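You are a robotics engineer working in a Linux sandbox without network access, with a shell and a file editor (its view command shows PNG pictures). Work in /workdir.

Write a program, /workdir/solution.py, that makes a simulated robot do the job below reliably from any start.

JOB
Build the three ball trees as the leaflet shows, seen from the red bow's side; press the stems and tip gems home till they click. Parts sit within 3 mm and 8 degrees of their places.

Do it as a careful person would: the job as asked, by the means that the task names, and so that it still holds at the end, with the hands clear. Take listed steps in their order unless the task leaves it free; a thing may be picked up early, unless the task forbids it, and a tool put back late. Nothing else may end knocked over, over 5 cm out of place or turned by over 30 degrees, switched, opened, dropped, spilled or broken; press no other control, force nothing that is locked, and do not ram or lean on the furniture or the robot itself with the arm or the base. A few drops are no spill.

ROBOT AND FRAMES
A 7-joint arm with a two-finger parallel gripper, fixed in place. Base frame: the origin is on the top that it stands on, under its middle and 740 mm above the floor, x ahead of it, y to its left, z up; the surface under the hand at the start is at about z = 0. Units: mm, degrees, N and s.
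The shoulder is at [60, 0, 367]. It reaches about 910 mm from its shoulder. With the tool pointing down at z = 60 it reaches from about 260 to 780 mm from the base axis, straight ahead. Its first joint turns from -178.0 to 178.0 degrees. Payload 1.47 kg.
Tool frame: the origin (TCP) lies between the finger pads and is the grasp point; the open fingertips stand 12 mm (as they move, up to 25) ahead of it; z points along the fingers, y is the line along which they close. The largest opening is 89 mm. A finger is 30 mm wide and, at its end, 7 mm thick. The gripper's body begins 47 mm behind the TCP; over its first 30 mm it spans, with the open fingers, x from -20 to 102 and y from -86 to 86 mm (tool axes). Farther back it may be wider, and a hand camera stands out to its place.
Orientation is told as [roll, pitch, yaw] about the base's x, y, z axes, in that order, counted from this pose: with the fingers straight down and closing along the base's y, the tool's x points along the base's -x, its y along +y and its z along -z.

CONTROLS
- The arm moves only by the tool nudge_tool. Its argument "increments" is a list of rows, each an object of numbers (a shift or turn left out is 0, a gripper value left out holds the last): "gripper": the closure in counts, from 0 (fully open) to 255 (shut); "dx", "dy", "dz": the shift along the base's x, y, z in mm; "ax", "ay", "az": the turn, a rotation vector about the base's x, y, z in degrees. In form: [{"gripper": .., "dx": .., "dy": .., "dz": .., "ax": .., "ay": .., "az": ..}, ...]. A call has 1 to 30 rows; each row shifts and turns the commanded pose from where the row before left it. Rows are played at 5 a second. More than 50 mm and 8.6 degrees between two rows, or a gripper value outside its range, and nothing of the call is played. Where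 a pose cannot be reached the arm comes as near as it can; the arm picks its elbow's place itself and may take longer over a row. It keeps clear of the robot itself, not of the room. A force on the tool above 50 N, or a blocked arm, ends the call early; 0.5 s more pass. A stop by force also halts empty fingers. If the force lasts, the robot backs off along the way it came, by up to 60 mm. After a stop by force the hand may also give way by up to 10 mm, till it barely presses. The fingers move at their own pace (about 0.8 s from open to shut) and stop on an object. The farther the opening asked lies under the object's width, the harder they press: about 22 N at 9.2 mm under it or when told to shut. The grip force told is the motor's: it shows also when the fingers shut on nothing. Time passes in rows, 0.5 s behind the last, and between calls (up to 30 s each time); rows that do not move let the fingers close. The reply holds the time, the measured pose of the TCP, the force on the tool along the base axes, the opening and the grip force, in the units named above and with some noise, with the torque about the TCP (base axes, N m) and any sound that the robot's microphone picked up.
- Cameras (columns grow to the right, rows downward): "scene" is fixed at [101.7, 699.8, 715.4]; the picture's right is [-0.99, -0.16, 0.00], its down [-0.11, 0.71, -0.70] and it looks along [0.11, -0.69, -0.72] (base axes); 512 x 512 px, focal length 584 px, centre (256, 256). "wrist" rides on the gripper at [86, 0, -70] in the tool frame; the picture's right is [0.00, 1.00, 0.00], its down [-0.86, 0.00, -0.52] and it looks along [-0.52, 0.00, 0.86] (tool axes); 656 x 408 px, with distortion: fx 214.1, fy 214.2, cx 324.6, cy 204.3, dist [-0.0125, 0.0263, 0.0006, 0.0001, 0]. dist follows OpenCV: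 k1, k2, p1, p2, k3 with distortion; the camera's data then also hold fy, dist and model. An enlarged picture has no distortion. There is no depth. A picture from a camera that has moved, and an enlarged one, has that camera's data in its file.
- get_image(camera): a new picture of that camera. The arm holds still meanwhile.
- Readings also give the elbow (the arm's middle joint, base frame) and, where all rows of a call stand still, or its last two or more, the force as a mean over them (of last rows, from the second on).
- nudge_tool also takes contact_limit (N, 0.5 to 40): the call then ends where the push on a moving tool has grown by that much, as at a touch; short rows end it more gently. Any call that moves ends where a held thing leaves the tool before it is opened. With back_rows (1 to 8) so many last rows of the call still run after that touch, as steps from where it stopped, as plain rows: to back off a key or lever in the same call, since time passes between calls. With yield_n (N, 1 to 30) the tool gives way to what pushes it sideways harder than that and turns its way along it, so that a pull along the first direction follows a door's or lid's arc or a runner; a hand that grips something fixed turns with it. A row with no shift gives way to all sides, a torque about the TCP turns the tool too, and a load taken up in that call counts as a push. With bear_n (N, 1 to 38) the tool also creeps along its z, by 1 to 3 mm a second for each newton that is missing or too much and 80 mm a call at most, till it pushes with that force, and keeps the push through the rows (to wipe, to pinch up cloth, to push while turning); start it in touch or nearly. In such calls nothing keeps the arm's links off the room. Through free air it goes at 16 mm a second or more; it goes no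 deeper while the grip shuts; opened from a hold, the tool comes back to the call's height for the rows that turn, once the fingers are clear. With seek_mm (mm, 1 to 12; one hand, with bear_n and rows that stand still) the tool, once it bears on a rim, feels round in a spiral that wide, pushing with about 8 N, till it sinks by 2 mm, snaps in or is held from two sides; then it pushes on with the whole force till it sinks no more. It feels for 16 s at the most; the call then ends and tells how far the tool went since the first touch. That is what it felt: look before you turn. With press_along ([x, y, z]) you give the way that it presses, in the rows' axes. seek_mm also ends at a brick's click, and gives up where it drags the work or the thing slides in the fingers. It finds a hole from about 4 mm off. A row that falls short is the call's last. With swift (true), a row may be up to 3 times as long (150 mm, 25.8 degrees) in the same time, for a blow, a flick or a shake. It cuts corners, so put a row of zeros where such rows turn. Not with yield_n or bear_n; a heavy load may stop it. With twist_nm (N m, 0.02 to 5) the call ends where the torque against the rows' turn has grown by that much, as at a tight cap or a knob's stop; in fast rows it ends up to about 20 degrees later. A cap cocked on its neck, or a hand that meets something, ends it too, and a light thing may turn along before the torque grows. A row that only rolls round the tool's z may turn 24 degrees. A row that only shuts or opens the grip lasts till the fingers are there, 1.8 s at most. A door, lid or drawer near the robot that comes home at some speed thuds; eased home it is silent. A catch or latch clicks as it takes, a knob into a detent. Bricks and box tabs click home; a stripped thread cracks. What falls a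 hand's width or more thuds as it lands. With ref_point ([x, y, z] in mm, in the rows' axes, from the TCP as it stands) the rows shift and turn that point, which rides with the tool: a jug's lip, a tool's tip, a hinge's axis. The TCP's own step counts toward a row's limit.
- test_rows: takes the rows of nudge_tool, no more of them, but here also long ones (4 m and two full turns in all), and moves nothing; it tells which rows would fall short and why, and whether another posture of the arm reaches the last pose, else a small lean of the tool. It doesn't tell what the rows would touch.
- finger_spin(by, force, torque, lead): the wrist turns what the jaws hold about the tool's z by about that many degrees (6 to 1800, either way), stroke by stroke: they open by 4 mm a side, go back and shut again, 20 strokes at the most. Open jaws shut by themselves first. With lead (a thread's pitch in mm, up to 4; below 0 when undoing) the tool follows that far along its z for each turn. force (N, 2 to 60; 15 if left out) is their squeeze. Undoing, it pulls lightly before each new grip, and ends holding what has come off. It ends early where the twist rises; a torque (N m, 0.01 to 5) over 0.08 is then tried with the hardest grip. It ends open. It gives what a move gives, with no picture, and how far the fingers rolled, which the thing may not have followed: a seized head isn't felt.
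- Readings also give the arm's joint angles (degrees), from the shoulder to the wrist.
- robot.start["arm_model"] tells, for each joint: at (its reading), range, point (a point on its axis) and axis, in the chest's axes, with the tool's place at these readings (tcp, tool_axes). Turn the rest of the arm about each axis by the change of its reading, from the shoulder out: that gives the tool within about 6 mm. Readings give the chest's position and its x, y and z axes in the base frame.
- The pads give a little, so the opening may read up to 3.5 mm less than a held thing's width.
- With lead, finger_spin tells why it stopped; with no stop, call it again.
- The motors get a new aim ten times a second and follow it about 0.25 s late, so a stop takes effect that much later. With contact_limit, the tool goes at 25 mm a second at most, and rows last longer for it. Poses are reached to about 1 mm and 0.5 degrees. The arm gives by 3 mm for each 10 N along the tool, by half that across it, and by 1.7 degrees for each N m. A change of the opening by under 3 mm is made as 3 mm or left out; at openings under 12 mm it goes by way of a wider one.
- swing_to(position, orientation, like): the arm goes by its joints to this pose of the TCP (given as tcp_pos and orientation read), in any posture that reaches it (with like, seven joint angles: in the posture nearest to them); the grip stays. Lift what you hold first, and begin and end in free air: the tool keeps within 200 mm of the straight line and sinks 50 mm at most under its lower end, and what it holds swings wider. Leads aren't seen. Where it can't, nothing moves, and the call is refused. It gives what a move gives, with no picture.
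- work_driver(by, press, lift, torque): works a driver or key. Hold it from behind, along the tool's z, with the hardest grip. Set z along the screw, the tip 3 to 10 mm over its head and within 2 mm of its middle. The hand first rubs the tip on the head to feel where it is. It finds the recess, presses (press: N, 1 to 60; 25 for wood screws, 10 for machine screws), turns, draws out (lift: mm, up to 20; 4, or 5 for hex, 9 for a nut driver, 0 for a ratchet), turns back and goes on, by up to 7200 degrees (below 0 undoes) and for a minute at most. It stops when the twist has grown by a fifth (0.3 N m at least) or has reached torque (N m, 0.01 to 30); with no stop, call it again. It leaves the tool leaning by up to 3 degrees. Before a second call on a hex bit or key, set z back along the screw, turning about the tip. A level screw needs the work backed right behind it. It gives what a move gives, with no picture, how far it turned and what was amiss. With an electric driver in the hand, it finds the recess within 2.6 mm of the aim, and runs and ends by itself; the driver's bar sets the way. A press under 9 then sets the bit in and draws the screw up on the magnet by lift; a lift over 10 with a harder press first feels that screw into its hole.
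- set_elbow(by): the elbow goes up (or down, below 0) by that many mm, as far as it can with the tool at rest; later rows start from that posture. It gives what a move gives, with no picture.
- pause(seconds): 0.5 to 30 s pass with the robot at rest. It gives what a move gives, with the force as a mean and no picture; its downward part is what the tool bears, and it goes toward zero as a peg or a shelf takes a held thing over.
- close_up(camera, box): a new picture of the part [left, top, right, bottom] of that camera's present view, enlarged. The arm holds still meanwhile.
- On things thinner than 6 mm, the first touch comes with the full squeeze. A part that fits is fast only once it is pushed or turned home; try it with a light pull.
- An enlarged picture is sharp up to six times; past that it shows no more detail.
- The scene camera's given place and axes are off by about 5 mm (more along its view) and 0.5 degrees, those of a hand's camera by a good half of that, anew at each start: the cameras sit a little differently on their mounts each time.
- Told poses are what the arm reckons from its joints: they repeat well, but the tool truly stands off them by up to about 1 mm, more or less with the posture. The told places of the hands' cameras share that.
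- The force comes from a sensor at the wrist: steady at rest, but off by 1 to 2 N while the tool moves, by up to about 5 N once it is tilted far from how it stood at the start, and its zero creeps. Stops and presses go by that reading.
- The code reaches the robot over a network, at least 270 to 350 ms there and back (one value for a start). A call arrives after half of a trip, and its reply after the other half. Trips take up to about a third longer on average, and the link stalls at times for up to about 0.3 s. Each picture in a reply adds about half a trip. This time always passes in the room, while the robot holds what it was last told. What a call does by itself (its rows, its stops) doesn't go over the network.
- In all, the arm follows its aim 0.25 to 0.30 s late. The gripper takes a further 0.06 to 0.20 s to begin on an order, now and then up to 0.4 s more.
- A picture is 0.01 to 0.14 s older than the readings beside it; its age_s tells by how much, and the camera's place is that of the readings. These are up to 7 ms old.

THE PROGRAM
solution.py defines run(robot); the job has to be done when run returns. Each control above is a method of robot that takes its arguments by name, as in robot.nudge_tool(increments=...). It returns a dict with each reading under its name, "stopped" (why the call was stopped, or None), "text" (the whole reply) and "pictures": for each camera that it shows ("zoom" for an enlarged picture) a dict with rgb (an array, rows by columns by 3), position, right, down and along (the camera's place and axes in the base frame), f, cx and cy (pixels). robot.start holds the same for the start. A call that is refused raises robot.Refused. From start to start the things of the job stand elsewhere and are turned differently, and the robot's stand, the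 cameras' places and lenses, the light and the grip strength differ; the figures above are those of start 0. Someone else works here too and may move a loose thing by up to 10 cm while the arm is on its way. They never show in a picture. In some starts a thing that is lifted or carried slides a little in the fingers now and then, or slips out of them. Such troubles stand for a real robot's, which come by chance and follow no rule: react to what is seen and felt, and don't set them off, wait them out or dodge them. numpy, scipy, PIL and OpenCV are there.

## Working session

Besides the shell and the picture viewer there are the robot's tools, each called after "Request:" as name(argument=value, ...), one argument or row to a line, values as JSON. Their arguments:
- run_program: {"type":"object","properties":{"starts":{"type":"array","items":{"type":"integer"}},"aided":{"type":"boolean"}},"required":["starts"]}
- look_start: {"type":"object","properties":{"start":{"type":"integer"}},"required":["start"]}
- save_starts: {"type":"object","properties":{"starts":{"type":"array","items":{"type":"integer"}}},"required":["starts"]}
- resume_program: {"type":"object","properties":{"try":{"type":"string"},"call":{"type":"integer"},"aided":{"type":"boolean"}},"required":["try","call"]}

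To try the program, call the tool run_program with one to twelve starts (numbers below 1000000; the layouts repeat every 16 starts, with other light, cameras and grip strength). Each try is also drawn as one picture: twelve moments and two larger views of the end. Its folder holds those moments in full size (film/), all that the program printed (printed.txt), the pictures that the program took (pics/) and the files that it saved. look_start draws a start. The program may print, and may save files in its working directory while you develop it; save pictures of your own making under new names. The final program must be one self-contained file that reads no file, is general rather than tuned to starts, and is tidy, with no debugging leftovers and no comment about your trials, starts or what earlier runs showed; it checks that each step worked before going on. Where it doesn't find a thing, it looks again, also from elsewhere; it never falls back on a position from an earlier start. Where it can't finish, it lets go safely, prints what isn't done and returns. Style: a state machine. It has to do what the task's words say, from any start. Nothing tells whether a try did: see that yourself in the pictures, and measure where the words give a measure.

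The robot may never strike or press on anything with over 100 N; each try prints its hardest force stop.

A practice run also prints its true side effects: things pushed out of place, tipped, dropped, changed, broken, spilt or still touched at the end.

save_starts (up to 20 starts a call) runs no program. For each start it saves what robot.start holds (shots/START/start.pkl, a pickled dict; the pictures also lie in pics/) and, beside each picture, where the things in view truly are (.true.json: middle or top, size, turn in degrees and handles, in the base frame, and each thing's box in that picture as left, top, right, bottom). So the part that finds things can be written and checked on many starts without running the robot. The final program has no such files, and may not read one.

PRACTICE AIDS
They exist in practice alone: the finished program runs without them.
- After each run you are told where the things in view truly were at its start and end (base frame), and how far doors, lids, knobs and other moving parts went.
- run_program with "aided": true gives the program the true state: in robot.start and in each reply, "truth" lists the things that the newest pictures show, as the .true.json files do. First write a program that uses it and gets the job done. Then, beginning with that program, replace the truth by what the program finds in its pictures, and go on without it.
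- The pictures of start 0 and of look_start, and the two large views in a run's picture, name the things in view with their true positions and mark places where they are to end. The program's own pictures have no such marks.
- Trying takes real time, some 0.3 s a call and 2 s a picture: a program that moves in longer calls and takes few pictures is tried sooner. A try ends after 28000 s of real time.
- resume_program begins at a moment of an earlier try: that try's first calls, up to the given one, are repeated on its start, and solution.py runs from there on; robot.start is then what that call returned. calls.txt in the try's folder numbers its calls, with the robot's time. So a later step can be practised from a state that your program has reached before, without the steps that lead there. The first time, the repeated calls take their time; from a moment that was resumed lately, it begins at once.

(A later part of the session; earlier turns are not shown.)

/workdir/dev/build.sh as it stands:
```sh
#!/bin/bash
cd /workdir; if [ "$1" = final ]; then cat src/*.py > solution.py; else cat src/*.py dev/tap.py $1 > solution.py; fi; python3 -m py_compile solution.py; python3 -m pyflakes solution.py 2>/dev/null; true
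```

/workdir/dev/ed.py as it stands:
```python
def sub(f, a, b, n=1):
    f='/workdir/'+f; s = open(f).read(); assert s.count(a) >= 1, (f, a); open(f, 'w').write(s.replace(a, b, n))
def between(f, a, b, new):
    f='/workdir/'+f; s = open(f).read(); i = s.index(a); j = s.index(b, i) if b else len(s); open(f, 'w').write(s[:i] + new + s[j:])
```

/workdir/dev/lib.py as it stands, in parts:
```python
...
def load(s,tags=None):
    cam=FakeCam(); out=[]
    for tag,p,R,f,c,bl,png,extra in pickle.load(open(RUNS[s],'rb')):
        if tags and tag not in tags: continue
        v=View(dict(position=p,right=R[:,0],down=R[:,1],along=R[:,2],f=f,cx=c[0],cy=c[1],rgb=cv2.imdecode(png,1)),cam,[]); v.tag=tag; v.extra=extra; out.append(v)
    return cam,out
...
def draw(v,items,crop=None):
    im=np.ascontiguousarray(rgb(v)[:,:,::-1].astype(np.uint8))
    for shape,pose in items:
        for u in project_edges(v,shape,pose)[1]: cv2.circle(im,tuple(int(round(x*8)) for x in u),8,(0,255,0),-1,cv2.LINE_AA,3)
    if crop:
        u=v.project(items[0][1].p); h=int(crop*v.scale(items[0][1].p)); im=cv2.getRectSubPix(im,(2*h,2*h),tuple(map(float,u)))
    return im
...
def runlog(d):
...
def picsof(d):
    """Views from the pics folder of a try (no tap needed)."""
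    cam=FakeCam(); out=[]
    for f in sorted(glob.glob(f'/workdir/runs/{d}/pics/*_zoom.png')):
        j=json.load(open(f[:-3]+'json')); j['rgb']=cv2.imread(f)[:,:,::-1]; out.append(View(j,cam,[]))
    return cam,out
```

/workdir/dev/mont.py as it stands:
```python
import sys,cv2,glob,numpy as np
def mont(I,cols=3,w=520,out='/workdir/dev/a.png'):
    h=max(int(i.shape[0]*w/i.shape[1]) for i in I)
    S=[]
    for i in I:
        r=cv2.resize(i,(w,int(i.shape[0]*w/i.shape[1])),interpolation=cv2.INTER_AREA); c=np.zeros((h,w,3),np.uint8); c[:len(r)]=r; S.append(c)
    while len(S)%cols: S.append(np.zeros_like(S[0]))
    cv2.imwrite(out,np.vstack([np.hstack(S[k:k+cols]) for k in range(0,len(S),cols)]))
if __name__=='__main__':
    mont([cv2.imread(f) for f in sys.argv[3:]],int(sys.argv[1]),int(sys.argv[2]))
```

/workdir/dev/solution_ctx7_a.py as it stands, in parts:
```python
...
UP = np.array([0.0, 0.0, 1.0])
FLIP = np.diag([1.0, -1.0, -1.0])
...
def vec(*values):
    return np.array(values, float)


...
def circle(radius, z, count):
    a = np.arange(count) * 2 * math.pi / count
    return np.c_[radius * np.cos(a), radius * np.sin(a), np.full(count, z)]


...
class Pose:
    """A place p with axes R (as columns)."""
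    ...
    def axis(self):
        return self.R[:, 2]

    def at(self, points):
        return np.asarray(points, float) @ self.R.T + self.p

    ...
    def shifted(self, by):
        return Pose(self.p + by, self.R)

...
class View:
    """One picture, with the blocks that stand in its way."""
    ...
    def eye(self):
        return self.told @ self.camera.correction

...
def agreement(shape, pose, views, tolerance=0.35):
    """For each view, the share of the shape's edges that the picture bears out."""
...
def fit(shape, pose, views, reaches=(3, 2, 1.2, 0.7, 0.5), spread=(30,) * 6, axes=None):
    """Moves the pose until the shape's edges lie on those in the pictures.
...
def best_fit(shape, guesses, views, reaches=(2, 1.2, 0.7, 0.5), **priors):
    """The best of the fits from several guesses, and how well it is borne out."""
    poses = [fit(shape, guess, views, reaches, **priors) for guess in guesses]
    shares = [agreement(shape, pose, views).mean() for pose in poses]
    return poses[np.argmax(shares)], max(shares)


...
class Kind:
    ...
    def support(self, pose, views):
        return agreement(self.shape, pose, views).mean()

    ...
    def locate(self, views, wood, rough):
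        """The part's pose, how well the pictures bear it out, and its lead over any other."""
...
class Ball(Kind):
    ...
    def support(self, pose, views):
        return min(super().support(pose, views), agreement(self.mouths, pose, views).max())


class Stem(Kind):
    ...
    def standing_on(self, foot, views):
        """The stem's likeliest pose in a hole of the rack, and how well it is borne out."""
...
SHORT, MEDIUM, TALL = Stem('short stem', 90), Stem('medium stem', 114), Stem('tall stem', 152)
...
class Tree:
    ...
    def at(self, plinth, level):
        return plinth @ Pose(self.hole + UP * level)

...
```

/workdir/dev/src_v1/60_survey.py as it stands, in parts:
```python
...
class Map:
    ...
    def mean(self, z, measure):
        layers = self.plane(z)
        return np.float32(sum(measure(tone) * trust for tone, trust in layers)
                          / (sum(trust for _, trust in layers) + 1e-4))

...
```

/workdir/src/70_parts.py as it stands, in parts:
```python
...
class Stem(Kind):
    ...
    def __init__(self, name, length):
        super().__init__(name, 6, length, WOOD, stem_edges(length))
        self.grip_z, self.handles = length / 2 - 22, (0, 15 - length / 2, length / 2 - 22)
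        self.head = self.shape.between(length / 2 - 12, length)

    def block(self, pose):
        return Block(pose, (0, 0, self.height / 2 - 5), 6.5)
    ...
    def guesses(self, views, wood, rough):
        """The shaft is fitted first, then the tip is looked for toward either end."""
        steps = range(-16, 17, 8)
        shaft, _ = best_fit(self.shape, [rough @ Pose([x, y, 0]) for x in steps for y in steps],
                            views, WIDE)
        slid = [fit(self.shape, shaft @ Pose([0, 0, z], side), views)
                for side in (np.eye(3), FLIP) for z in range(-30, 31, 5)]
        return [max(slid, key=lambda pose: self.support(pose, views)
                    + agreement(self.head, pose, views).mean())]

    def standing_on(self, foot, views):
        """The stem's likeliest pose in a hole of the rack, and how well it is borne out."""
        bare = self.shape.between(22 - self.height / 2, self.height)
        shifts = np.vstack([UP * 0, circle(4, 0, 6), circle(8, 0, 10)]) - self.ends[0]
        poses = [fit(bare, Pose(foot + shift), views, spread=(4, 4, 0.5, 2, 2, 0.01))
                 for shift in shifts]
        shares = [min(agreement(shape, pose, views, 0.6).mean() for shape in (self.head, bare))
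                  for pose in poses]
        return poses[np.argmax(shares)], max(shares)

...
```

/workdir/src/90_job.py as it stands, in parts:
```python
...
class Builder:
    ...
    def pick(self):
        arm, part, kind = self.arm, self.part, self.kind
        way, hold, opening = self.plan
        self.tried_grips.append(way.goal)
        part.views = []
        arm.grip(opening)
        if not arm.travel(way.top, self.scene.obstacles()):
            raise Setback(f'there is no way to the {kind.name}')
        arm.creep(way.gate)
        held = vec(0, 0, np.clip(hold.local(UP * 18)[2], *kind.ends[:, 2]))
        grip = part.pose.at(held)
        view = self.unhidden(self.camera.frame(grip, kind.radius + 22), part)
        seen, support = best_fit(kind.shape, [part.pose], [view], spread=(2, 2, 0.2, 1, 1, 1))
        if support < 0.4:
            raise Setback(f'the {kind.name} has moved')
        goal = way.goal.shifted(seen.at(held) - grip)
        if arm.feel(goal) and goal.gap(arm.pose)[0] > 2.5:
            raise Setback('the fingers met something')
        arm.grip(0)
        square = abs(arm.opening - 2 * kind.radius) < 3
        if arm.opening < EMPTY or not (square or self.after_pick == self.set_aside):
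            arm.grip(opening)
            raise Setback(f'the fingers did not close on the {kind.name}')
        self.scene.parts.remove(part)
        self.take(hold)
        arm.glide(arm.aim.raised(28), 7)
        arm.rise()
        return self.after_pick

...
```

```bash
cd /workdir && cat src/80_plan.py
```

```text
# --------------------------------------------------------------------------
# Planning where to look from, how to grip and how to put on
# --------------------------------------------------------------------------

WRIST = np.array([(0, 0, -150, 45), (0, 0, -200, 50), (0, 0, -250, 50.0)])
APPROACH = 55.0
RELEASE = 12.0
PRESS_LEANS = (0, -10, 10, -20, 20, -30, 30)


def padded(opening):
    """The hand and wrist, with some room to spare round all but the fingers."""
    spheres = np.vstack([hand_spheres(opening), WRIST])
    spheres[spheres[:, 3] > 8, 3] += 3
    return spheres


def room_at(poses, spheres, blocks):
    """For each pose of the spheres, their least gap to the blocks."""
    gaps = [np.zeros(0)]
    for k in range(0, len(poses), 500):
        p, R = (np.array(a) for a in zip(*((pose.p, pose.R) for pose in poses[k:k + 500])))
        centres = spheres[:, :3] @ R.transpose(0, 2, 1) + p[:, None]
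        radii = np.broadcast_to(spheres[:, 3], centres.shape[:2])
        gaps.append(clearance(np.dstack([centres, radii]), blocks))
    return np.concatenate(gaps)


def upright(kind, hold):
    """The hold, with a reversible part's z toward the back of the hand."""
    if kind.reversible and hold.axis @ vec(0.5, 0, -0.87) < 0:
        return hold @ Pose([0, 0, 0], FLIP)
    return hold


class Way:
    """A way down to the pose `goal`, begun from the posture `top` at cruising height.

    A way to a grip leads through the pose `gate`; a part that is put on has
    `drop` mm left to slide.
    """

    def __init__(self, cost, goal, top, gate=None, drop=0.0):
        self.cost, self.goal, self.top, self.gate, self.drop = cost, goal, top, gate, drop


class Planner:
    def __init__(self, arm, camera, scene):
        self.arm, self.chain, self.camera, self.scene = arm, arm.chain, camera, scene

    def viewpoints(self, point, earlier, zenith, spread_bearings):
        """Postures to look at a point from, best first; new directions count as better."""
        camera, hand = self.camera, self.arm.hand()
        blocks = [b for b in self.scene.obstacles() + STAND if b.distance(point) > 0]
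        poses, costs = [], []
        pixels = ((0, -0.2), (0, -0.6), (-0.5, -0.25), (0.5, -0.25))
        for bearing, lean, pixel in itertools.product(range(0, 360, 30), (-10, 10, 30), pixels):
            tool = Pose([0, 0, 0], tool_axes(bearing, lean))
            eye = self.arm.cruise_pose(tool, hand).raised(12) @ camera.mount
            back = -unit(eye.R @ vec(*pixel, 1))
            if back[2] < 0.5:
                continue
            eye = Pose(point + back * (eye.p[2] - point[2]) / back[2], eye.R)
            cost = ((angle_between(back, UP) - zenith) / 20) ** 2
            cost += 4 * any(b.hides(eye.p, point + circle(9, 0, 6)).any() for b in blocks)
            for view in earlier:
                cost += 5 * math.exp(-(angle_between(back, view.eye.p - point) / 35) ** 2)
                cost += 2 * spread_bearings * math.exp(-(eye.gap(view.eye)[1] / 60) ** 2)
            poses.append(eye @ camera.mount.inverse())
            costs.append(cost)
        best = np.argsort(costs)[:70]
        which, q = self.chain.postures([poses[k] for k in best], flipped=False)
        for k in np.argsort(self.arm.effort(q) + np.array(costs)[best][which]):
            if self.arm.free(q[k:k + 1], hand, blocks, 15):
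                yield q[k]

    def way_up(self, q, poses, hand, blocks):
        """The postures from q through the poses, if the arm's limbs stay clear."""
        path = q[None]
        for start, end in zip(poses, poses[1:]):
            more = self.chain.follow(path[-1], start, end)
            if more is None:
                return None
            path = np.vstack([path, more[1:]])
        spheres = self.chain.spheres(path, hand)
        clear = (clearance(spheres[:, :6], blocks + STAND).min() > 8
                 and clearance(spheres[:, 5:], [COLUMN]).min() > 5)
        return path if clear else None

    def attitudes(self, part, anyhow, opening, shunned):
        """Ways to have a part between the fingers: (cost, tool, attitude of the hand).

        The fingers close across the part's axis, or `anyhow` level, on any of its handles.
        """
        kind, frame = part.kind, part.pose
        if anyhow or not isinstance(kind, Gem):
            slope = heading(frame.axis) if abs(frame.axis[2]) < 0.999 else 0
            frame = Pose(frame.p, turn_onto(UP, UP if anyhow else frame.axis)).spun(slope)
        grips = part.pose.at([(0, 0, z) for z in (kind.handles if anyhow else [kind.grip_z])])
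        reach = finger_reach(2 * kind.radius)
        sides = [np.eye(3), FLIP][:1 + kind.reversible]
        leans = range(-40, 101 if kind.reversible else 181, 10)
        for side, spin, lean in itertools.product(sides, range(0, 360, 18), leans):
            R = frame.R @ side @ tool_axes(spin, lean)
            slant, roll = angle_between(R[:, 2], -UP), abs(90 - angle_between(R[:, 1], UP))
            width = kind.width(R[:, 1] @ part.pose.axis)
            if slant > 62 or roll > 40 or width > opening - 5 \
                    or self.chain.overreach(Pose(frame.p, R)) > kind.bound + 5:
                continue
            cost = (slant / 35) ** 2 + (roll / 20) ** 2 + (lean / (100 if lean > 0 else 35)) ** 2
            cost += 0.6 * (slant > 5 and lean != 0) + 0.3 * max(width - 2 * kind.radius, 0)
            cost += 0.3 * (isinstance(kind, Gem) and spin % 36 != 0)
            cost += sum(2 * (tool.gap(Pose(tool.p, R))[1] < 25) for tool in shunned)
            for grip, across, bite in itertools.product(grips, (0, -4, 4, -8, 8), kind.bites):
                yield (cost + (across / 9) ** 2 + 1.5 * (1 - bite / kind.bites[0]) ** 2,
                       Pose(grip - R @ vec(across, 0, reach - bite), R), (spin, lean, side[2, 2]))

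    def grips(self, part, anyhow, opening, shunned, blocks):
        """The best grip for each attitude of the hand that has room: (cost, hold, tool, gate)."""
        found, frame = list(self.attitudes(part, anyhow, opening, shunned)), part.pose
        floors = near(self.scene.floors(), [frame.p], 350)
        others = near(blocks + STAND, [frame.p, frame.p + UP * 200], 350)
        hand = np.vstack([padded(opening), finger_spheres(2 * part.kind.radius)])
        over_floor = room_at([tool for _, tool, _ in found], hand, floors)
        fits = np.flatnonzero(over_floor > 0.8)
        room = room_at([found[k][1] for k in fits], hand, others)
        costs = (np.array([found[k][0] for k in fits]) + 3 * np.maximum(0, 1 - room / 9) ** 2
                 + 5 * np.maximum(0, 1.8 - over_floor[fits]))
        taken = set()
        for k in np.argsort(costs):
            _, tool, attitude = found[fits[k]]
            if room[k] > 1 and attitude not in taken:
                out = unit(UP - tool.R[2, 1] * tool.R[:, 1])
                gate = tool.shifted(out * APPROACH)
                way = [tool.shifted(out * d) for d in range(6, 55, 6)]
                way += [start.raised(d) for start in (tool, gate) for d in range(8, 200, 12)]
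                if room_at(way, padded(opening), others).min() > 1:
                    taken.add(attitude)
                    yield costs[k], upright(part.kind, tool.inverse() @ frame), tool, gate

    def pick(self, part, anyhow, use, shunned, blocks):
        """The best way to grip a part among the blocks: (way, hold, opening), or None.

        `use` gives the ways to go on with a hold. Poses like the `shunned` ones count as worse.
        """
        best, uses = None, {}
        for spare, extra in ((16, 0), (9, 1.5)):
            opening = 2 * part.kind.radius + spare
            grips = list(itertools.islice(self.grips(part, anyhow, opening, shunned, blocks), 90))
            which, q = self.chain.postures([tool for _, _, tool, _ in grips])
            costs = np.array([grips[k][0] for k in which]) + self.chain.awkwardness(q) + extra
            for k in np.argsort(costs):
                if best is not None and costs[k] > best[0].cost - 0.3:
                    break
                _, hold, tool, gate = grips[which[k]]
                key = tuple(np.r_[hold.axis * 20, hold.p / 2].round())
                if key not in uses:
                    uses[key] = next((way.cost for way in use(hold)), math.inf)
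                cost = costs[k] + uses[key]
                if cost < (math.inf if best is None else best[0].cost):
                    top = self.way_in(q[k], tool, gate, hand_spheres(opening),
                                      placed(part.kind.spheres(), hold), blocks)
                    best = best if top is None else (Way(cost, tool, top, gate), hold, opening)
            if best is not None and best[0].cost < 5:
                break
        return best

    def way_in(self, q, tool, gate, hand, load, blocks):
        """The posture at cruising height from which a grip can be reached and left, or None."""
        solid = blocks + self.scene.floors()
        down = self.way_up(q, [tool, gate, self.arm.cruise_pose(gate, hand)], hand, solid)
        lifted = self.arm.cruise_pose(tool, np.vstack([hand, load]))
        if down is None or self.way_up(q, [tool, lifted], hand, solid) is None \
                or self.arm.route(down[-1], blocks) is None:
            return None
        return down[-1]

    def descents(self, load, opening, hold, seat, highest, margin):
        """Ways to bring the point `hold` of the hand down with its z upward, best first.

        It is to come as near to `seat` as there is room for, and to within `highest` mm of it.
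        """
        blocks = self.scene.obstacles() + STAND
        around, floors = near(blocks, [seat, seat + UP * 200], 350), self.scene.floors()
        hand = padded(opening)
        heights = np.r_[0:highest + 0.1:3, highest + 4:220:8]
        options = []
        for bearing in range(0, 360, 15):
            tool = Pose(seat, about_z(bearing) @ turn_onto(hold.axis, UP)) @ Pose(-hold.p)
            spheres = placed(hand, tool) + heights[:, None, None] * (0, 0, 1, 0)
            room = clearance(spheres, around)
            tight = (clearance(spheres, floors) < 0.6 * margin) | (room < margin)
            lowest = np.flatnonzero(np.r_[True, tight]).max()
            if lowest < len(heights) and heights[lowest] <= highest:
                drop = heights[lowest]
                options.append(((drop / 40) ** 2 + 2 * max(0, 1 - room[lowest:].min() / 5) ** 2,
                                tool.raised(drop), drop))
        which, q = self.chain.postures([tool for _, tool, _ in options])
        costs = np.array([options[k][0] for k in which]) + self.chain.awkwardness(q)
        loaded = np.vstack([hand, load])
        for k in np.argsort(costs + self.arm.effort(q) / 5):
            _, tool, drop = options[which[k]]
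            top = self.arm.cruise_pose(tool, loaded)
            path = self.way_up(q[k], [tool, top], hand, blocks + floors)
            if path is not None:
                cost = costs[k] + self.chain.awkwardness(path).max() / 2
                yield Way(cost, tool, path[-1], drop=drop)

    def onto_tree(self, tree, hold, margin=2.5):
        """Ways to put a held part in its place; one that is threaded may slide the rest."""
        kind, level = tree.kinds[tree.built], tree.level(tree.built)
        threaded = tree.top - TIP - 14 + kind.height / 2
        highest = 0 if kind.clicks else max(3, threaded - level)
        seat = tree.at(self.scene.plinth, level).p
        return self.descents(placed(kind.spheres(), hold), 2 * kind.radius + RELEASE, hold, seat,
                             highest, margin)

    def presses(self, tree, edge):
        """Ways to bring the shut fingertips onto the top of a tree.

        Where the hand has to lean, it bears on the top's middle with its lower
        edge, which is taken to lie `edge` mm from its axis.
        """
        kind = tree.kinds[tree.built - 1]
        top = tree.at(self.scene.plinth, tree.level(tree.built - 1) + kind.height / 2 + 1.5).p
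        for lean in PRESS_LEANS:
            tip = Pose([-edge * np.sign(lean), 0, finger_reach(0)], tool_axes(0, lean).T)
            yield from self.descents(np.zeros((0, 4)), 0, tip, top, 0, -3)

    def onto_board(self, kind, hold, margin=2.5):
        """Ways to set a held part down on a free spot: standing if it can be, else lying.

        A part that isn't square between the pads is set down as it comes.
        """
        lying = unit(np.cross(hold.axis, np.cross(hold.axis, vec(-0.05, 0, 1))))
        rests = ((hold, kind.height / 2, 0), (Pose(hold.p, turn_onto(UP, lying)), kind.radius, 5))
        if abs(hold.axis[1]) > 0.1:
            rests = [(Pose(hold.p, FLIP), kind.width(hold.axis[2]) / 2, 0)]
        blocks, load = self.scene.obstacles(), placed(kind.spheres(), hold)
        for (rest, height, extra), spot in itertools.product(rests, self.scene.free_spots()[:5]):
            for way in self.descents(load, 2 * kind.radius + RELEASE, rest, spot + UP * height, 3,
                                     margin):
                if clearance(placed(load, way.goal), blocks) > 15:
                    yield Way(way.cost + extra, way.goal, way.top)

    def peephole(self, above, kind, hold, target):
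        """A pose near `above` from which the held part leaves the target points in sight."""
        blocks = self.scene.obstacles() + self.scene.floors() + STAND
        hand = np.vstack([padded(self.arm.opening), placed(kind.spheres(), hold)])
        ahead = unit(np.cross(above.R[:, 1], UP))
        shifts = [ahead * x + above.R[:, 1] * y + UP * z for x in range(-60, 76, 15)
                  for y in (0, -20, 20, -40, 40) for z in (0, 12, 25, 45)]
        for shift in sorted(shifts, key=np.linalg.norm):
            pose = above.shifted(shift)
            eye, uv = (pose @ self.camera.mount).p, self.camera.pixels(pose, target)
            screens = [kind.block(pose @ hold)] + finger_blocks(pose, self.arm.opening)
            if (np.abs(uv - self.camera.centre) > (280, 180)).any() \
                    or any(block.hides(eye, target).any() for block in screens):
                continue
            way = [above.raised(shift[2]).toward(pose, share) for share in (0.25, 0.5, 0.75, 1)]
            if room_at(way, hand, blocks).min() > 2 \
                    and self.way_up(self.arm.q, [self.arm.pose, pose], hand, blocks) is not None:
                return pose
        return above
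```

```bash
cd /workdir && P=runs/028_start20004/pics; python3 dev/mont.py 3 480 $P/046_zoom.png $P/048_zoom.png $P/128_zoom.png $P/131_zoom.png $P/134_zoom.png $P/136_zoom.png $(ls $P/*_zoom.png | sed -n 36,38p); ls $P/*_zoom.png | sed -n 30,40p
```

```text
runs/028_start20004/pics/128_zoom.png
runs/028_start20004/pics/131_zoom.png
runs/028_start20004/pics/134_zoom.png
runs/028_start20004/pics/136_zoom.png
runs/028_start20004/pics/139_zoom.png
runs/028_start20004/pics/141_zoom.png
runs/028_start20004/pics/145_zoom.png
runs/028_start20004/pics/152_zoom.png
runs/028_start20004/pics/153_zoom.png
runs/028_start20004/pics/157_zoom.png
runs/028_start20004/pics/172_zoom.png
```

View /workdir/dev/a.png

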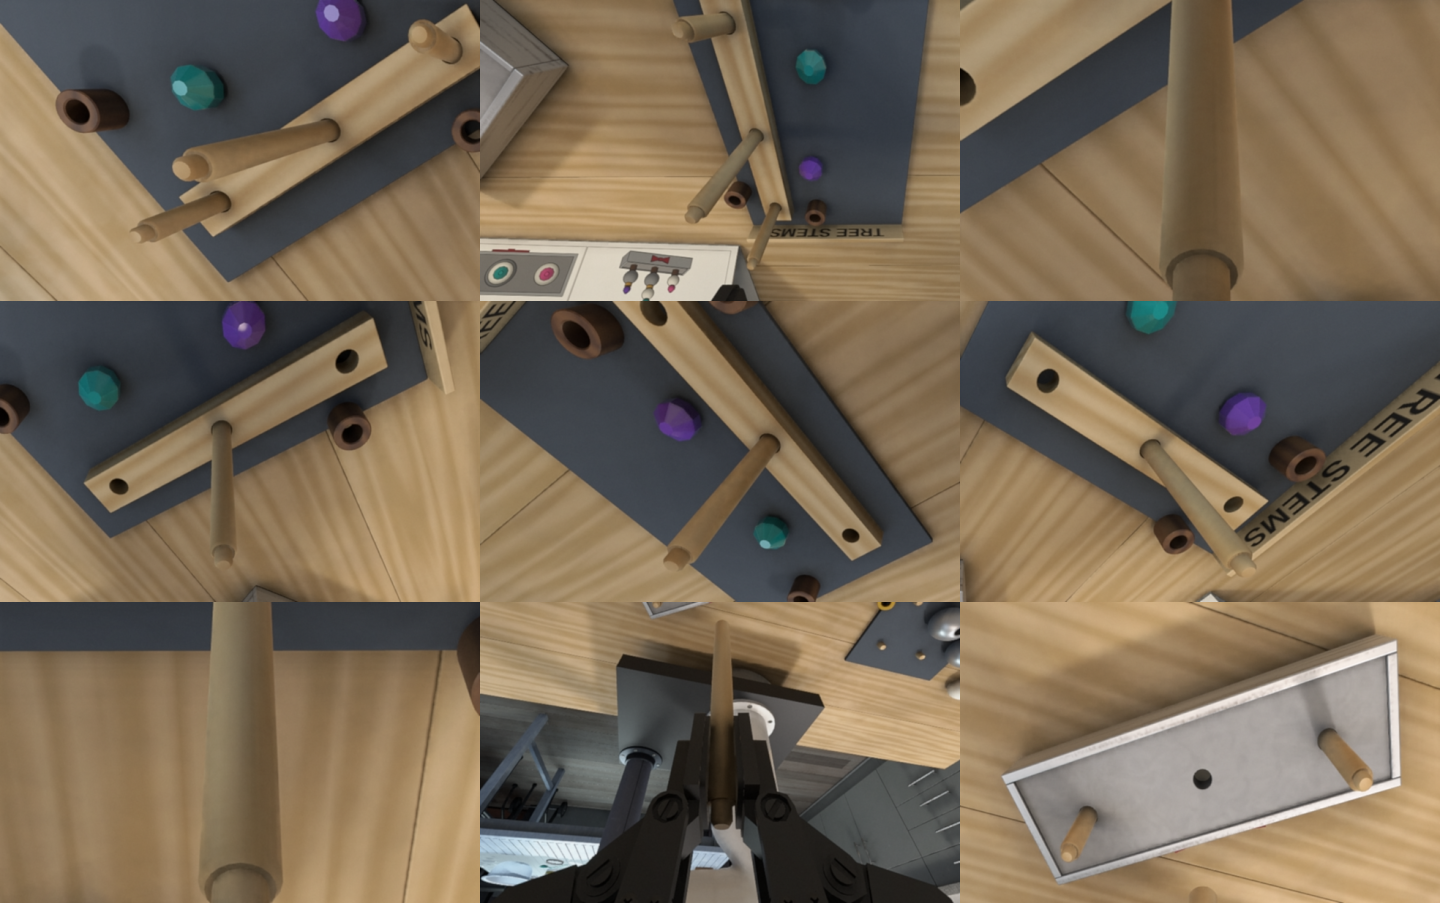

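```bash
cd /workdir && dev/build.sh && cat dev/tap.py
```

```text
# ---- dev only
import pickle, time, sys, traceback
np.set_printoptions(precision=2, suppress=True, linewidth=200, legacy='1.25')
INJECT = {}
_log, _B = [], []
def _callers(n=5):
    f, names = sys._getframe(2), []
    while f and len(names) < n: names.append(f.f_code.co_name); f = f.f_back
    return [x for x in names if not x.startswith(('_', '<'))]
def _wrap(owner, name, after):
    fn = owner[name] if isinstance(owner, dict) else getattr(owner, name)
    def _w(*a, **k):
        r = fn(*a, **k); after(r, *a, **k); return r
    _w.__name__ = name
    if isinstance(owner, dict): owner[name] = _w
    else: setattr(owner, name, _w)
def _spill(v):
    return cv2.imencode('.jpg', (np.exp(v.image.log) - 13.5).astype(np.uint8), [cv2.IMWRITE_JPEG_QUALITY, 98, cv2.IMWRITE_JPEG_SAMPLING_FACTOR, cv2.IMWRITE_JPEG_SAMPLING_FACTOR_444])[1]
def _keep(v, self, low, high):
    tag = next((n for n in _callers(9) if n not in ('frame', 'look', 'looks', 'sweep')), '?'); b = _B[0]
    _log.append((tag, v.told.p, v.told.R, v.f, v.centre, None, _spill(v), dict(
        tool=(self.arm.pose.p, self.arm.pose.R), opening=self.arm.opening, corr=(self.correction.p, self.correction.R),
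        kind=b.kind and b.kind.name, part=b.part and (b.part.pose.p, b.part.pose.R), hold=b.hold and (b.hold.p, b.hold.R),
        plinth=b.scene.plinth and (b.scene.plinth.p, b.scene.plinth.R), tree=b.tree and (b.tree.name, b.tree.built, b.tree.hole), wood=b.scene.wood,
        built=[t.built for t in b.scene.trees])))
    print(f'    [{len(_log) - 1} {tag}]')
_wrap(Camera, 'take', _keep)
def _hear(_, self, r):
    self.clock = r['clock']
    if r.get('heard') and r['heard'] != 'snap': print('HEARD', r['heard'])
    if r['stopped'] and 'as much as was asked' not in r['stopped']: print('STOP', r['stopped'], r['tcp_pos'], r['opening'])
_wrap(Arm, 'read', _hear)
def _nudged(_, self, steps, **o):
    c = _callers(9); b = _B[0]
    if 'lower' in c or 'press' in c:
        print('    low', [x for x in c if x in ('rub', 'feel', 'push')], b.hold and round(b.tree.mouth() - b.held_at()[2], 1), self.force, bool(self.stopped), self.clicked)
_wrap(Arm, 'nudge', _nudged)
_wrap(globals(), 'best_fit', lambda r, shape, g, *a, **k: print('  fit', _callers()[0], r[0].p - g[0].p, round(r[1], 2)))
_wrap(Kind, 'locate', lambda r, *a: print('  located', r[0].p, angle_between(r[0].axis, UP).round(), round(r[1], 2), round(r[2], 2)))
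_wrap(Planner, 'pick', lambda r, *a: print('  plan', r and (round(r[0].cost, 1), r[1].p, round(math.degrees(math.atan2(r[1].axis[0], -r[1].axis[2]))), 'slant', round(angle_between(r[0].goal.axis, -UP)), r[2])))
_wrap(Scene, 'take_stock', lambda r, s, k, c: print('  stock', k.name, [p.pose.p.round() for p in s.parts if p.kind is k]))
_wrap(Scene, 'spot_stem', lambda r, s, k, *a: print('  stock', k.name, [(p.pose.p.round(), round(p.likelihood, 2)) for p in s.parts if p.kind is k]))
_wrap(Scene, 'put_plinth', lambda r, s, p: print('  plinth', p.p, round(heading(p.R[:, 0]), 1), _B[0].camera.correction.p))
_wrap(Tree, 'sight', lambda r, t, *a: print('  sight', r, t.hole))
_wrap(Builder, 'go_above', lambda r, b, *a: print('  way', r, b.way and (round(b.way.cost, 1), b.way.drop)))
_see = Builder.see_hold
def _see_hold(self, view, guesses):
    h = self.hold; _see(self, view, guesses)
    print('  hold', self.hold.p - h.p, turn_vector(self.hold.R @ h.R.T), round(self.kind.support(self.arm.pose @ self.hold, [view]), 2), self.arm.opening)
Builder.see_hold = _see_hold
def _dump(b):
    P = lambda x: x and (x.p, x.R); s = b.scene
    return dict(plinth=P(s.plinth), leaflet=P(s.leaflet), boards=[(x.p, x.R, r) for x, r in s.boards], parts=[(p.kind.name, p.pose.p, p.pose.R) for p in s.parts],
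                built=[t.built for t in s.trees], q=b.arm.q, pose=P(b.arm.pose), hold=P(b.hold), opening=b.arm.opening, tree=b.tree and b.tree.name, pics=len(_log))
_states = []
def _state(name):
    fn = getattr(Builder, name)
    def _w(self):
        if name == 'choose' and self.scene.next_step(): t, k = self.scene.next_step(); print('---', k.name, t.name, round(self.arm.clock))
        if name in ('recover', 'lose', 'search', 'find_plinth', 'set_aside', 'give_up') or name == 'press' and not self.arm.clicked and self.edges_to_press: print('>', name, len(_log))
        _states.append((name, _dump(self)))
        key = (name, self.kind and self.kind.name)
        if INJECT.get(key): INJECT[key].pop(0)(self)
        try: return fn(self)
        except Setback: raise
        except Exception: print('BUG', traceback.format_exc()[-700:]); raise
    _w.__name__ = name; setattr(Builder, name, _w)
for _n in 'survey calibrate take_stock choose inspect prepare pick carry hover aim lower check press recover lose search find_plinth set_aside give_up review finish'.split(): _state(_n)
def run(robot):
    t0, out = time.time(), sys.stdout; sys.stdout = open('full.txt', 'w', 1); _B.append(Builder(robot))
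    try: _B[0].run()
    finally:
        sys.stdout.close(); sys.stdout = out; pickle.dump(_log, open('log.pkl', 'wb')); pickle.dump(_states, open('states.pkl', 'wb'))
        L = [l[:150] for l in open('full.txt') if not l.startswith((' ', '---')) and not l.endswith('tree: done\n')]
        print(len(L), "lines", [t.built for t in _B[0].scene.trees], 'real', round(time.time() - t0), 'cpu', round(time.process_time()), 'MB', __import__('resource').getrusage(0).ru_maxrss // 1024)
```

Request:
run_program(
  starts=[20004,30002],
)

```text
start 20004: the program ran to its end; ended at 876 s after 474 calls; force stops 0; side effects: none; picture: runs/030_start20004/film.png
truly, at the start (base frame, mm): tree plinth middle [292.0, 93.0, 23.0], turned -59.0 degrees; trunk sleeve middle [202.0, 465.0, 20.0], turned -90.0 degrees; drilled white ball middle [186.0, -447.0, 19.0], turned -15.0 degrees; trunk sleeve middle [391.0, 342.0, 20.0], turned 146.0 degrees; drilled silver ball middle [302.0, -282.0, 32.0], turned 1.0 degrees; spacer bead middle [360.0, -225.0, 15.0], turned 122.0 degrees; drilled white ball middle [353.0, -491.0, 21.0], turned 56.0 degrees; trunk sleeve middle [417.0, 430.0, 20.0], turned -136.0 degrees; drilled silver ball middle [264.0, -358.0, 32.0], turned -109.0 degrees; spacer bead middle [304.0, -175.0, 12.0], turned -72.0 degrees; short stem middle [233.0, 385.0, 53.0], turned -90.0 degrees; tip gem middle [92.0, 512.0, 13.0], turned 68.0 degrees; tall stem middle [318.0, 385.0, 84.0], turned -90.0 degrees; tip gem middle [263.0, 444.0, 21.0], turned 176.0 degrees; medium stem middle [403.0, 385.0, 65.0], turned -90.0 degrees; tip gem middle [359.0, 431.0, 21.0], turned -23.0 degrees
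truly, at the end (base frame, mm): tree plinth middle [292.0, 93.0, 23.0], turned -59.0 degrees; trunk sleeve middle [337.0, 24.0, 54.0], turned -171.0 degrees; drilled white ball middle [295.0, 95.0, 146.0], turned 72.0 degrees; trunk sleeve middle [294.0, 95.0, 54.0], turned -164.0 degrees; drilled silver ball middle [295.0, 95.0, 90.0], turned 72.0 degrees; spacer bead middle [294.0, 95.0, 121.0], turned 174.0 degrees; drilled white ball middle [252.0, 164.0, 85.0], turned -146.0 degrees; trunk sleeve middle [252.0, 165.0, 54.0], turned 125.0 degrees; drilled silver ball middle [337.0, 24.0, 90.0], turned -56.0 degrees; spacer bead middle [337.0, 25.0, 121.0], turned 14.0 degrees; tip gem middle [252.0, 165.0, 117.0], turned 29.0 degrees; tip gem middle [295.0, 95.0, 179.0], turned 106.0 degrees; tip gem middle [337.0, 25.0, 142.0], turned -124.0 degrees; leaflet middle [574.0, 92.0, 133.0], turned -93.0 degrees; stem board middle [318.0, 440.0, 18.0], turned -90.0 degrees
0 lines [4, 6, 5] real 543 cpu 67 MB 267

start 30002: the program ran to its end; ended at 969 s after 523 calls; force stops 0; side effects: none; picture: runs/030_start30002/film.png
truly, at the start (base frame, mm): tree plinth middle [300.0, 148.0, 23.0], turned -105.0 degrees; trunk sleeve middle [213.0, 577.0, 20.0], turned -132.0 degrees; drilled white ball middle [318.0, -170.0, 27.0], turned -90.0 degrees; trunk sleeve middle [360.0, 571.0, 20.0], turned 69.0 degrees; drilled silver ball middle [202.0, 17.0, 26.0], turned -53.0 degrees; spacer bead middle [345.0, -108.0, 7.0], turned -32.0 degrees; drilled white ball middle [277.0, -241.0, 27.0], turned -117.0 degrees; trunk sleeve middle [403.0, 495.0, 20.0], turned -90.0 degrees; drilled silver ball middle [272.0, -473.0, 26.0], turned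 46.0 degrees; spacer bead middle [407.0, -328.0, 15.0], turned -178.0 degrees; short stem middle [233.0, 435.0, 53.0], turned -90.0 degrees; tip gem middle [192.0, 450.0, 21.0], turned -171.0 degrees; tall stem middle [318.0, 435.0, 84.0], turned -90.0 degrees; tip gem middle [271.0, 364.0, 12.0], turned -3.0 degrees; medium stem middle [403.0, 435.0, 65.0], turned -90.0 degrees; tip gem middle [337.0, 394.0, 21.0], turned 30.0 degrees
truly, at the end (base frame, mm): tree plinth middle [299.0, 148.0, 23.0], turned -106.0 degrees; trunk sleeve middle [324.0, 226.0, 54.0], turned -157.0 degrees; drilled white ball middle [324.0, 226.0, 85.0], turned 12.0 degrees; trunk sleeve middle [280.0, 68.0, 54.0], turned -19.0 degrees; drilled silver ball middle [280.0, 68.0, 90.0], turned -141.0 degrees; spacer bead middle [280.0, 68.0, 121.0], turned 5.0 degrees; drilled white ball middle [302.0, 147.0, 146.0], turned -70.0 degrees; trunk sleeve middle [302.0, 148.0, 54.0], turned -128.0 degrees; drilled silver ball middle [302.0, 148.0, 90.0], turned -50.0 degrees; spacer bead middle [302.0, 147.0, 121.0], turned -113.0 degrees; tip gem middle [324.0, 226.0, 117.0], turned -118.0 degrees; tip gem middle [302.0, 147.0, 179.0], turned 52.0 degrees; tip gem middle [280.0, 68.0, 142.0], turned -40.0 degrees; leaflet middle [549.0, 145.0, 133.0], turned -86.0 degrees; ball board middle [318.0, -230.0, 18.0], turned -90.0 degrees
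11 lines [4, 6, 5] real 661 cpu 69 MB 269
```

```bash
cd /workdir; grep -v '^ \|done$' runs/030_start30002/full.txt | cut -c1-160; grep -n "stock spacer" runs/030_start30002/full.txt | cut -c1-220; sed -n '/--- spacer bead/,/--- white/p' runs/030_start30002/full.txt | grep -v "    low" | cut -c1-170 | head -120
```

```text
--- short stem left 69
--- medium stem right 126
--- tall stem middle 181
--- trunk sleeve left 229
--- trunk sleeve middle 279
--- trunk sleeve right 328
--- silver ball middle 379
--- silver ball right 452
--- spacer bead middle 515
--- spacer bead right 564
inspect: no spacer bead is to be made out where one was seen
> recover 79
> search 79
search: there is no place to look from
> recover 81
--- spacer bead right 586
pick: the fingers did not close on the spacer bead
> recover 84
--- spacer bead right 617
inspect: no spacer bead is to be made out where one was seen
> recover 86
> search 86
--- spacer bead right 633
--- white ball left 680
--- white ball middle 733
--- pink gem left 782
--- purple gem right 838
--- teal gem middle 890
> press 131
21:  stock spacer bead [array([ 408., -331.,   15.]), array([ 615., -496.,   15.]), array([ 348., -109.,   15.])]
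266:  stock spacer bead [array([390., -69.,  15.])]
--- spacer bead middle 515
    [69 inspect]
    [70 inspect]
  located [ 407.7  -328.52   15.99] 0.0 0.91 0.91
  plan (1.1, array([ 0.  , -0.  , 21.65]), -10, 'slant', 10, 40)
    [71 pick]
  fit pick [-0.02 -0.55  0.01] 0.94
  way True (0.2, 0.0)
    [72 hover]
  hold [ 0.53  0.52 -0.76] [ 0.35 -0.48 -0.06] 0.93 23.7
    [73 hover]
  fit hover [-1.54  0.18  0.  ] 0.92
    [74 aim]
  hold [0.04 0.41 0.08] [ 0.21 -0.12 -0.04] 0.91 23.7
  fit sight [-0.57  0.2  -0.  ] 0.61
  sight True [-0.09 -0.72  0.  ]
    [75 check]
  fit bears [-0.59 -0.49  0.45] 0.72
--- spacer bead right 564
    [76 inspect]
    [77 inspect]
  located [ 622.   -494.25   36.05] 89.0 0.29 0.03
    [78 inspect]
  located [ 612.91 -496.65   32.31] 73.0 0.24 0.01
inspect: no spacer bead is to be made out where one was seen
> recover 79
> search 79
    [79 search]
    [80 search]
search: there is no place to look from
> recover 81
--- spacer bead right 586
    [81 inspect]
    [82 inspect]
  located [ 345.   -108.45    7.51] 0.0 0.88 0.88
  plan (2.6, array([ 4.  ,  0.  , 21.65]), -10, 'slant', 10, 40)
    [83 pick]
  fit pick [-0.17 -0.85  0.03] 0.91
pick: the fingers did not close on the spacer bead
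> recover 84
--- spacer bead right 617
    [84 inspect]
    [85 inspect]
inspect: no spacer bead is to be made out where one was seen
> recover 86
> search 86
    [86 search]
    [87 search]
    [88 search]
  stock spacer bead [array([390., -69.,  15.])]
--- spacer bead right 633
    [89 inspect]
    [90 inspect]
  located [387.42 -66.56   7.4 ] 0.0 0.87 0.42
  plan (2.5, array([ 4.  , -0.  , 21.65]), -10, 'slant', 10, 40)
    [91 pick]
  fit pick [-0.25 -0.87  0.01] 0.92
  way True (1.4, 0.0)
    [92 hover]
  hold [ 0.46  1.25 -0.6 ] [-0.12 -0.05  0.02] 0.88 23.7
    [93 hover]
  fit hover [-1.15  0.39 -0.  ] 0.91
    [94 aim]
  hold [-0.11 -0.39 -0.24] [-0.14 -0.08  0.02] 0.87 23.7
  fit sight [-1.01 -0.44  0.  ] 0.67
  sight True [82.57 -1.91  0.  ]
    [95 check]
  fit bears [ 0.03 -0.07  0.09] 0.83
--- white ball left 680
```

```bash
cd /workdir && cat > dev/t.py <<'EOF'
import sys; sys.path.insert(0,'dev')
from lib import *
V=runlog('030_start20004'); corr=[v for v in V if v.tag=='pick'][0].e['corr']; wood=V[-1].wood
for i,v in enumerate(V[:36]):
    if v.tag=='pick': print(i,v.kind.name,v.part.p,v.part.axis)
part=[v for v in V if v.tag=='pick' and v.kind is TALL][0].part
del V
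cam,P=picsof('028_start20004'); cam.correction=Pose(*corr)
cam2=cam
fs=sorted(glob.glob('/workdir/runs/028_start20004/pics/*_zoom.png')); idx={int(f[-12:-9]):i for i,f in enumerate(fs)}
def view(n):
    f=fs[idx[n]]; j=json.load(open(f[:-3]+'json')); j['rgb']=cv2.imread(f)[:,:,::-1]; return View(j,cam,[])
del P
rack=[view(46),view(48)]
pose,s=TALL.standing_on(vec(318,385,9),rack); print('rack',pose.p,pose.axis,s)
g=view(128)
seen,s=best_fit(TALL.shape,[pose],[g],spread=(2,2,.2,1,1,1)); print('gate',seen.p,seen.axis,s)
for vs in ((131,134),(131,134,136),(136,139),(134,136,139)):
    vv=[view(n) for n in vs]
    p,s,l=TALL.locate(vv,wood,pose); print(vs,p.p,p.axis,s,l, 'plain',(lambda q:(q.p,q.axis,TALL.support(q,vv)))(fit(TALL.shape,pose,vv)))
mont([draw(g,[(TALL.shape,pose)]),draw(g,[(TALL.shape,seen)])],2,656)
EOF
timeout 300 python3 dev/t.py
```

```text
19 short stem [233.07 384.39  54.17] [-0.  0.  1.]
24 medium stem [403.25 384.49  66.05] [0. 0. 1.]
29 tall stem [318.4  384.47  85.04] [ 0.01 -0.    1.  ]
rack [318.07 384.61  84.82] [ 0.01 -0.    1.  ] 0.6602670709012107
gate [319.39 382.95  84.82] [-0.  0.  1.] 0.4454086204604171
(131, 134) [319.34 383.36  97.85] [-0.    0.01 -1.  ] 0.5219311965801916 0.5219311965801916 plain (array([319.39, 383.47,  85.31]), array([-0.  , -0.01,  1.  ]), np.float64(0.5558250809074394))
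(131, 134, 136) [319.36 383.61  97.59] [ 0.  0. -1.] 0.5492845894147086 0.5492845894147086 plain (array([319.4 , 383.62,  84.7 ]), array([-0.,  0.,  1.]), np.float64(0.5630055148898081))
(136, 139) [318.77 383.81  87.62] [ 0.05 -0.01 -1.  ] 0.6515916739773354 0.6515916739773354 plain (array([318.79, 383.78,  84.79]), array([ 0.01, -0.  ,  1.  ]), np.float64(0.6159662194058235))
(134, 136, 139) [319.31 383.66  84.83] [-0.  0.  1.] 0.6354996078290917 0.6354996078290917 plain (array([319.29, 383.67,  84.78]), array([-0.,  0.,  1.]), np.float64(0.6352374564340644))
```

View /workdir/dev/a.png

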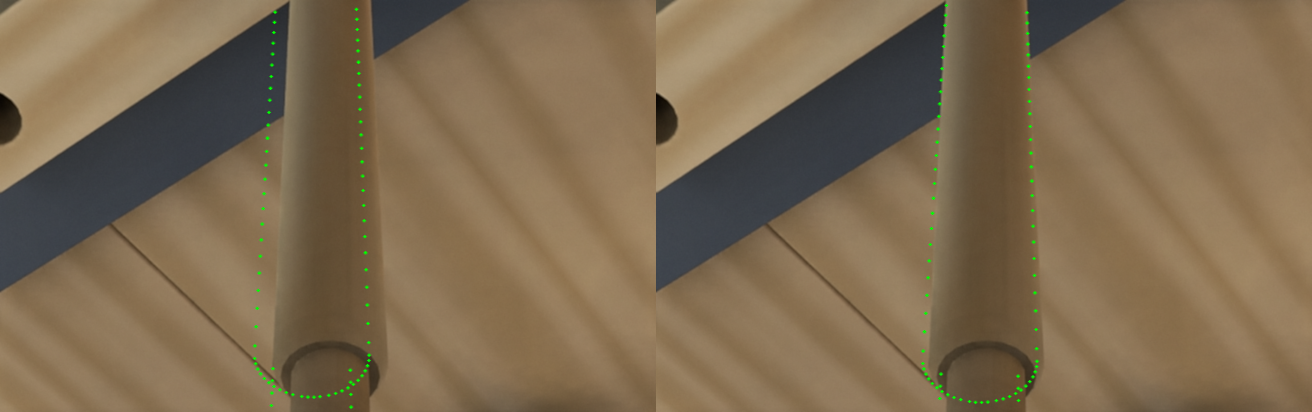

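```bash
cd /workdir && python3 - <<'EOF'
import sys; sys.path.insert(0,'dev')
from ed import *
sub('src/70_parts.py','''        self.head = self.shape.between(length / 2 - 12, length)
''','''        self.head = self.shape.between(length / 2 - 12, length)
        self.bare = self.shape.between(22 - length / 2, length)
''')
sub('src/70_parts.py','''        """The shaft is fitted first, then the tip is looked for toward either end."""
''','''        """The shaft is fitted first, then the tip is looked for at any end that isn't down."""
''')
sub('src/70_parts.py','''        slid = [fit(self.shape, shaft @ Pose([0, 0, z], side), views)
                for side in (np.eye(3), FLIP) for z in range(-30, 31, 5)]
        return [max(slid, key=lambda pose: self.support(pose, views)
                    + agreement(self.head, pose, views).mean())]
''','''        sides = [side for side in (np.eye(3), FLIP) if (shaft.R @ side)[2, 2] > -0.8]
        slid = [fit(self.shape, shaft @ Pose([0, 0, z], side), views)
                for side in sides for z in range(-30, 31, 5)]
        return [max(slid, key=lambda pose: self.support(pose, views)
                    + agreement(self.head, pose, views).mean())]

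    def support(self, pose, views):
        """The foot of a standing stem doesn't count, as it may be in a hole."""
        return agreement(self.bare if pose.axis[2] > 0.95 else self.shape, pose, views).mean()
''')
sub('src/70_parts.py','''        bare = self.shape.between(22 - self.height / 2, self.height)
        shifts = np.vstack([UP * 0, circle(4, 0, 6), circle(8, 0, 10)]) - self.ends[0]
        poses = [fit(bare, Pose(foot + shift), views, spread=(4, 4, 0.5, 2, 2, 0.01))
                 for shift in shifts]
        shares = [min(agreement(shape, pose, views, 0.6).mean() for shape in (self.head, bare))
                  for pose in poses]
''','''        shifts = np.vstack([UP * 0, circle(4, 0, 6), circle(8, 0, 10)]) - self.ends[0]
        poses = [fit(self.bare, Pose(foot + shift), views, spread=(4, 4, 0.5, 2, 2, 0.01))
                 for shift in shifts]
        shares = [min(agreement(shape, pose, views, 0.6).mean() for shape in (self.head, self.bare))
                  for pose in poses]
''')
sub('src/90_job.py','''        seen, support = best_fit(kind.shape, [part.pose], [view], spread=(2, 2, 0.2, 1, 1, 1))
''','''        guesses = [part.pose.shifted(by) for by in (UP * 0, *circle(2, 0, 5))]
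        seen, support = best_fit(kind.shape, guesses, [view], spread=(2, 2, 0.2, 1, 1, 1))
''')
EOF
cat src/*.py | awk 'length>100'
sed -i 's/seen,s=best_fit(TALL.shape,\[pose\],/seen,s=best_fit(TALL.shape,[pose.shifted(b) for b in (UP*0,*circle(2,0,5))],/' dev/t.py; timeout 300 python3 dev/t.py
cat > dev/t2.py <<'EOF'
import sys; sys.path.insert(0,'dev')
from lib import *
import os
for d in sorted(glob.glob('/workdir/runs/02[67]_start*')+glob.glob('/workdir/runs/030_start*')):
    if not os.path.exists(d+'/log.pkl'): continue
    V=runlog(d); out=[]
    for v in V:
        if v.tag=='pick':
            k=v.kind; g=v.part.at((0,0,k.grip_z))
            a,sa=best_fit(k.shape,[v.part],[v],spread=(2,2,.2,1,1,1))
            b,sb=best_fit(k.shape,[v.part.shifted(b) for b in (UP*0,*circle(2,0,5))],[v],spread=(2,2,.2,1,1,1))
            da=np.linalg.norm(a.at((0,0,k.grip_z))-g); db=np.linalg.norm(b.at((0,0,k.grip_z))-g)
            if sa<0.55 or abs(da-db)>0.4: out.append('%s %.1f(%.2f)->%.1f(%.2f);'%(k.name,da,sa,db,sb))
    print(d[-12:],*out,flush=True); del V
EOF
timeout 550 python3 dev/t2.py
```

```text
19 short stem [233.07 384.39  54.17] [-0.  0.  1.]
24 medium stem [403.25 384.49  66.05] [0. 0. 1.]
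29 tall stem [318.4  384.47  85.04] [ 0.01 -0.    1.  ]
rack [318.07 384.61  84.82] [ 0.01 -0.    1.  ] 0.6602670709012107
gate [319.06 382.64  84.82] [ 0.01 -0.    1.  ] 0.6623169527454927
(131, 134) [319.39 383.3   85.35] [-0. -0.  1.] 0.6060720252585443 0.6060720252585443 plain (array([319.39, 383.47,  85.31]), array([-0.  , -0.01,  1.  ]), np.float64(0.6033364318656533))
(131, 134, 136) [319.39 383.62  84.72] [-0.  0.  1.] 0.6217303691783166 0.6217303691783166 plain (array([319.4 , 383.62,  84.7 ]), array([-0.,  0.,  1.]), np.float64(0.6203775346039093))
(136, 139) [323.69 382.55  85.65] [-0.07  0.02  1.  ] 0.5956340750421929 0.5956340750421929 plain (array([318.79, 383.78,  84.79]), array([ 0.01, -0.  ,  1.  ]), np.float64(0.6855823094127687))
(134, 136, 139) [319.31 383.66  84.83] [-0.  0.  1.] 0.7025607857746445 0.7025607857746445 plain (array([319.29, 383.67,  84.78]), array([-0.,  0.,  1.]), np.float64(0.7023231018864516))
6_start10013
6_start11009
6_start12014
26_start6009 short stem 0.1(0.71)->0.9(0.72); silver ball 0.7(0.19)->1.8(0.20);
26_start8021 spacer bead 0.0(0.05)->0.0(0.05);
26_start9003
7_start13008 medium stem 0.6(0.84)->1.7(0.87);
7_start14003 tall stem 0.2(0.65)->1.4(0.65);
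7_start15007 silver ball 0.1(0.09)->1.7(0.10);
7_start16012 short stem 0.4(0.67)->0.9(0.67);
0_start20004
0_start30002 medium stem 0.3(0.75)->0.7(0.76);
```

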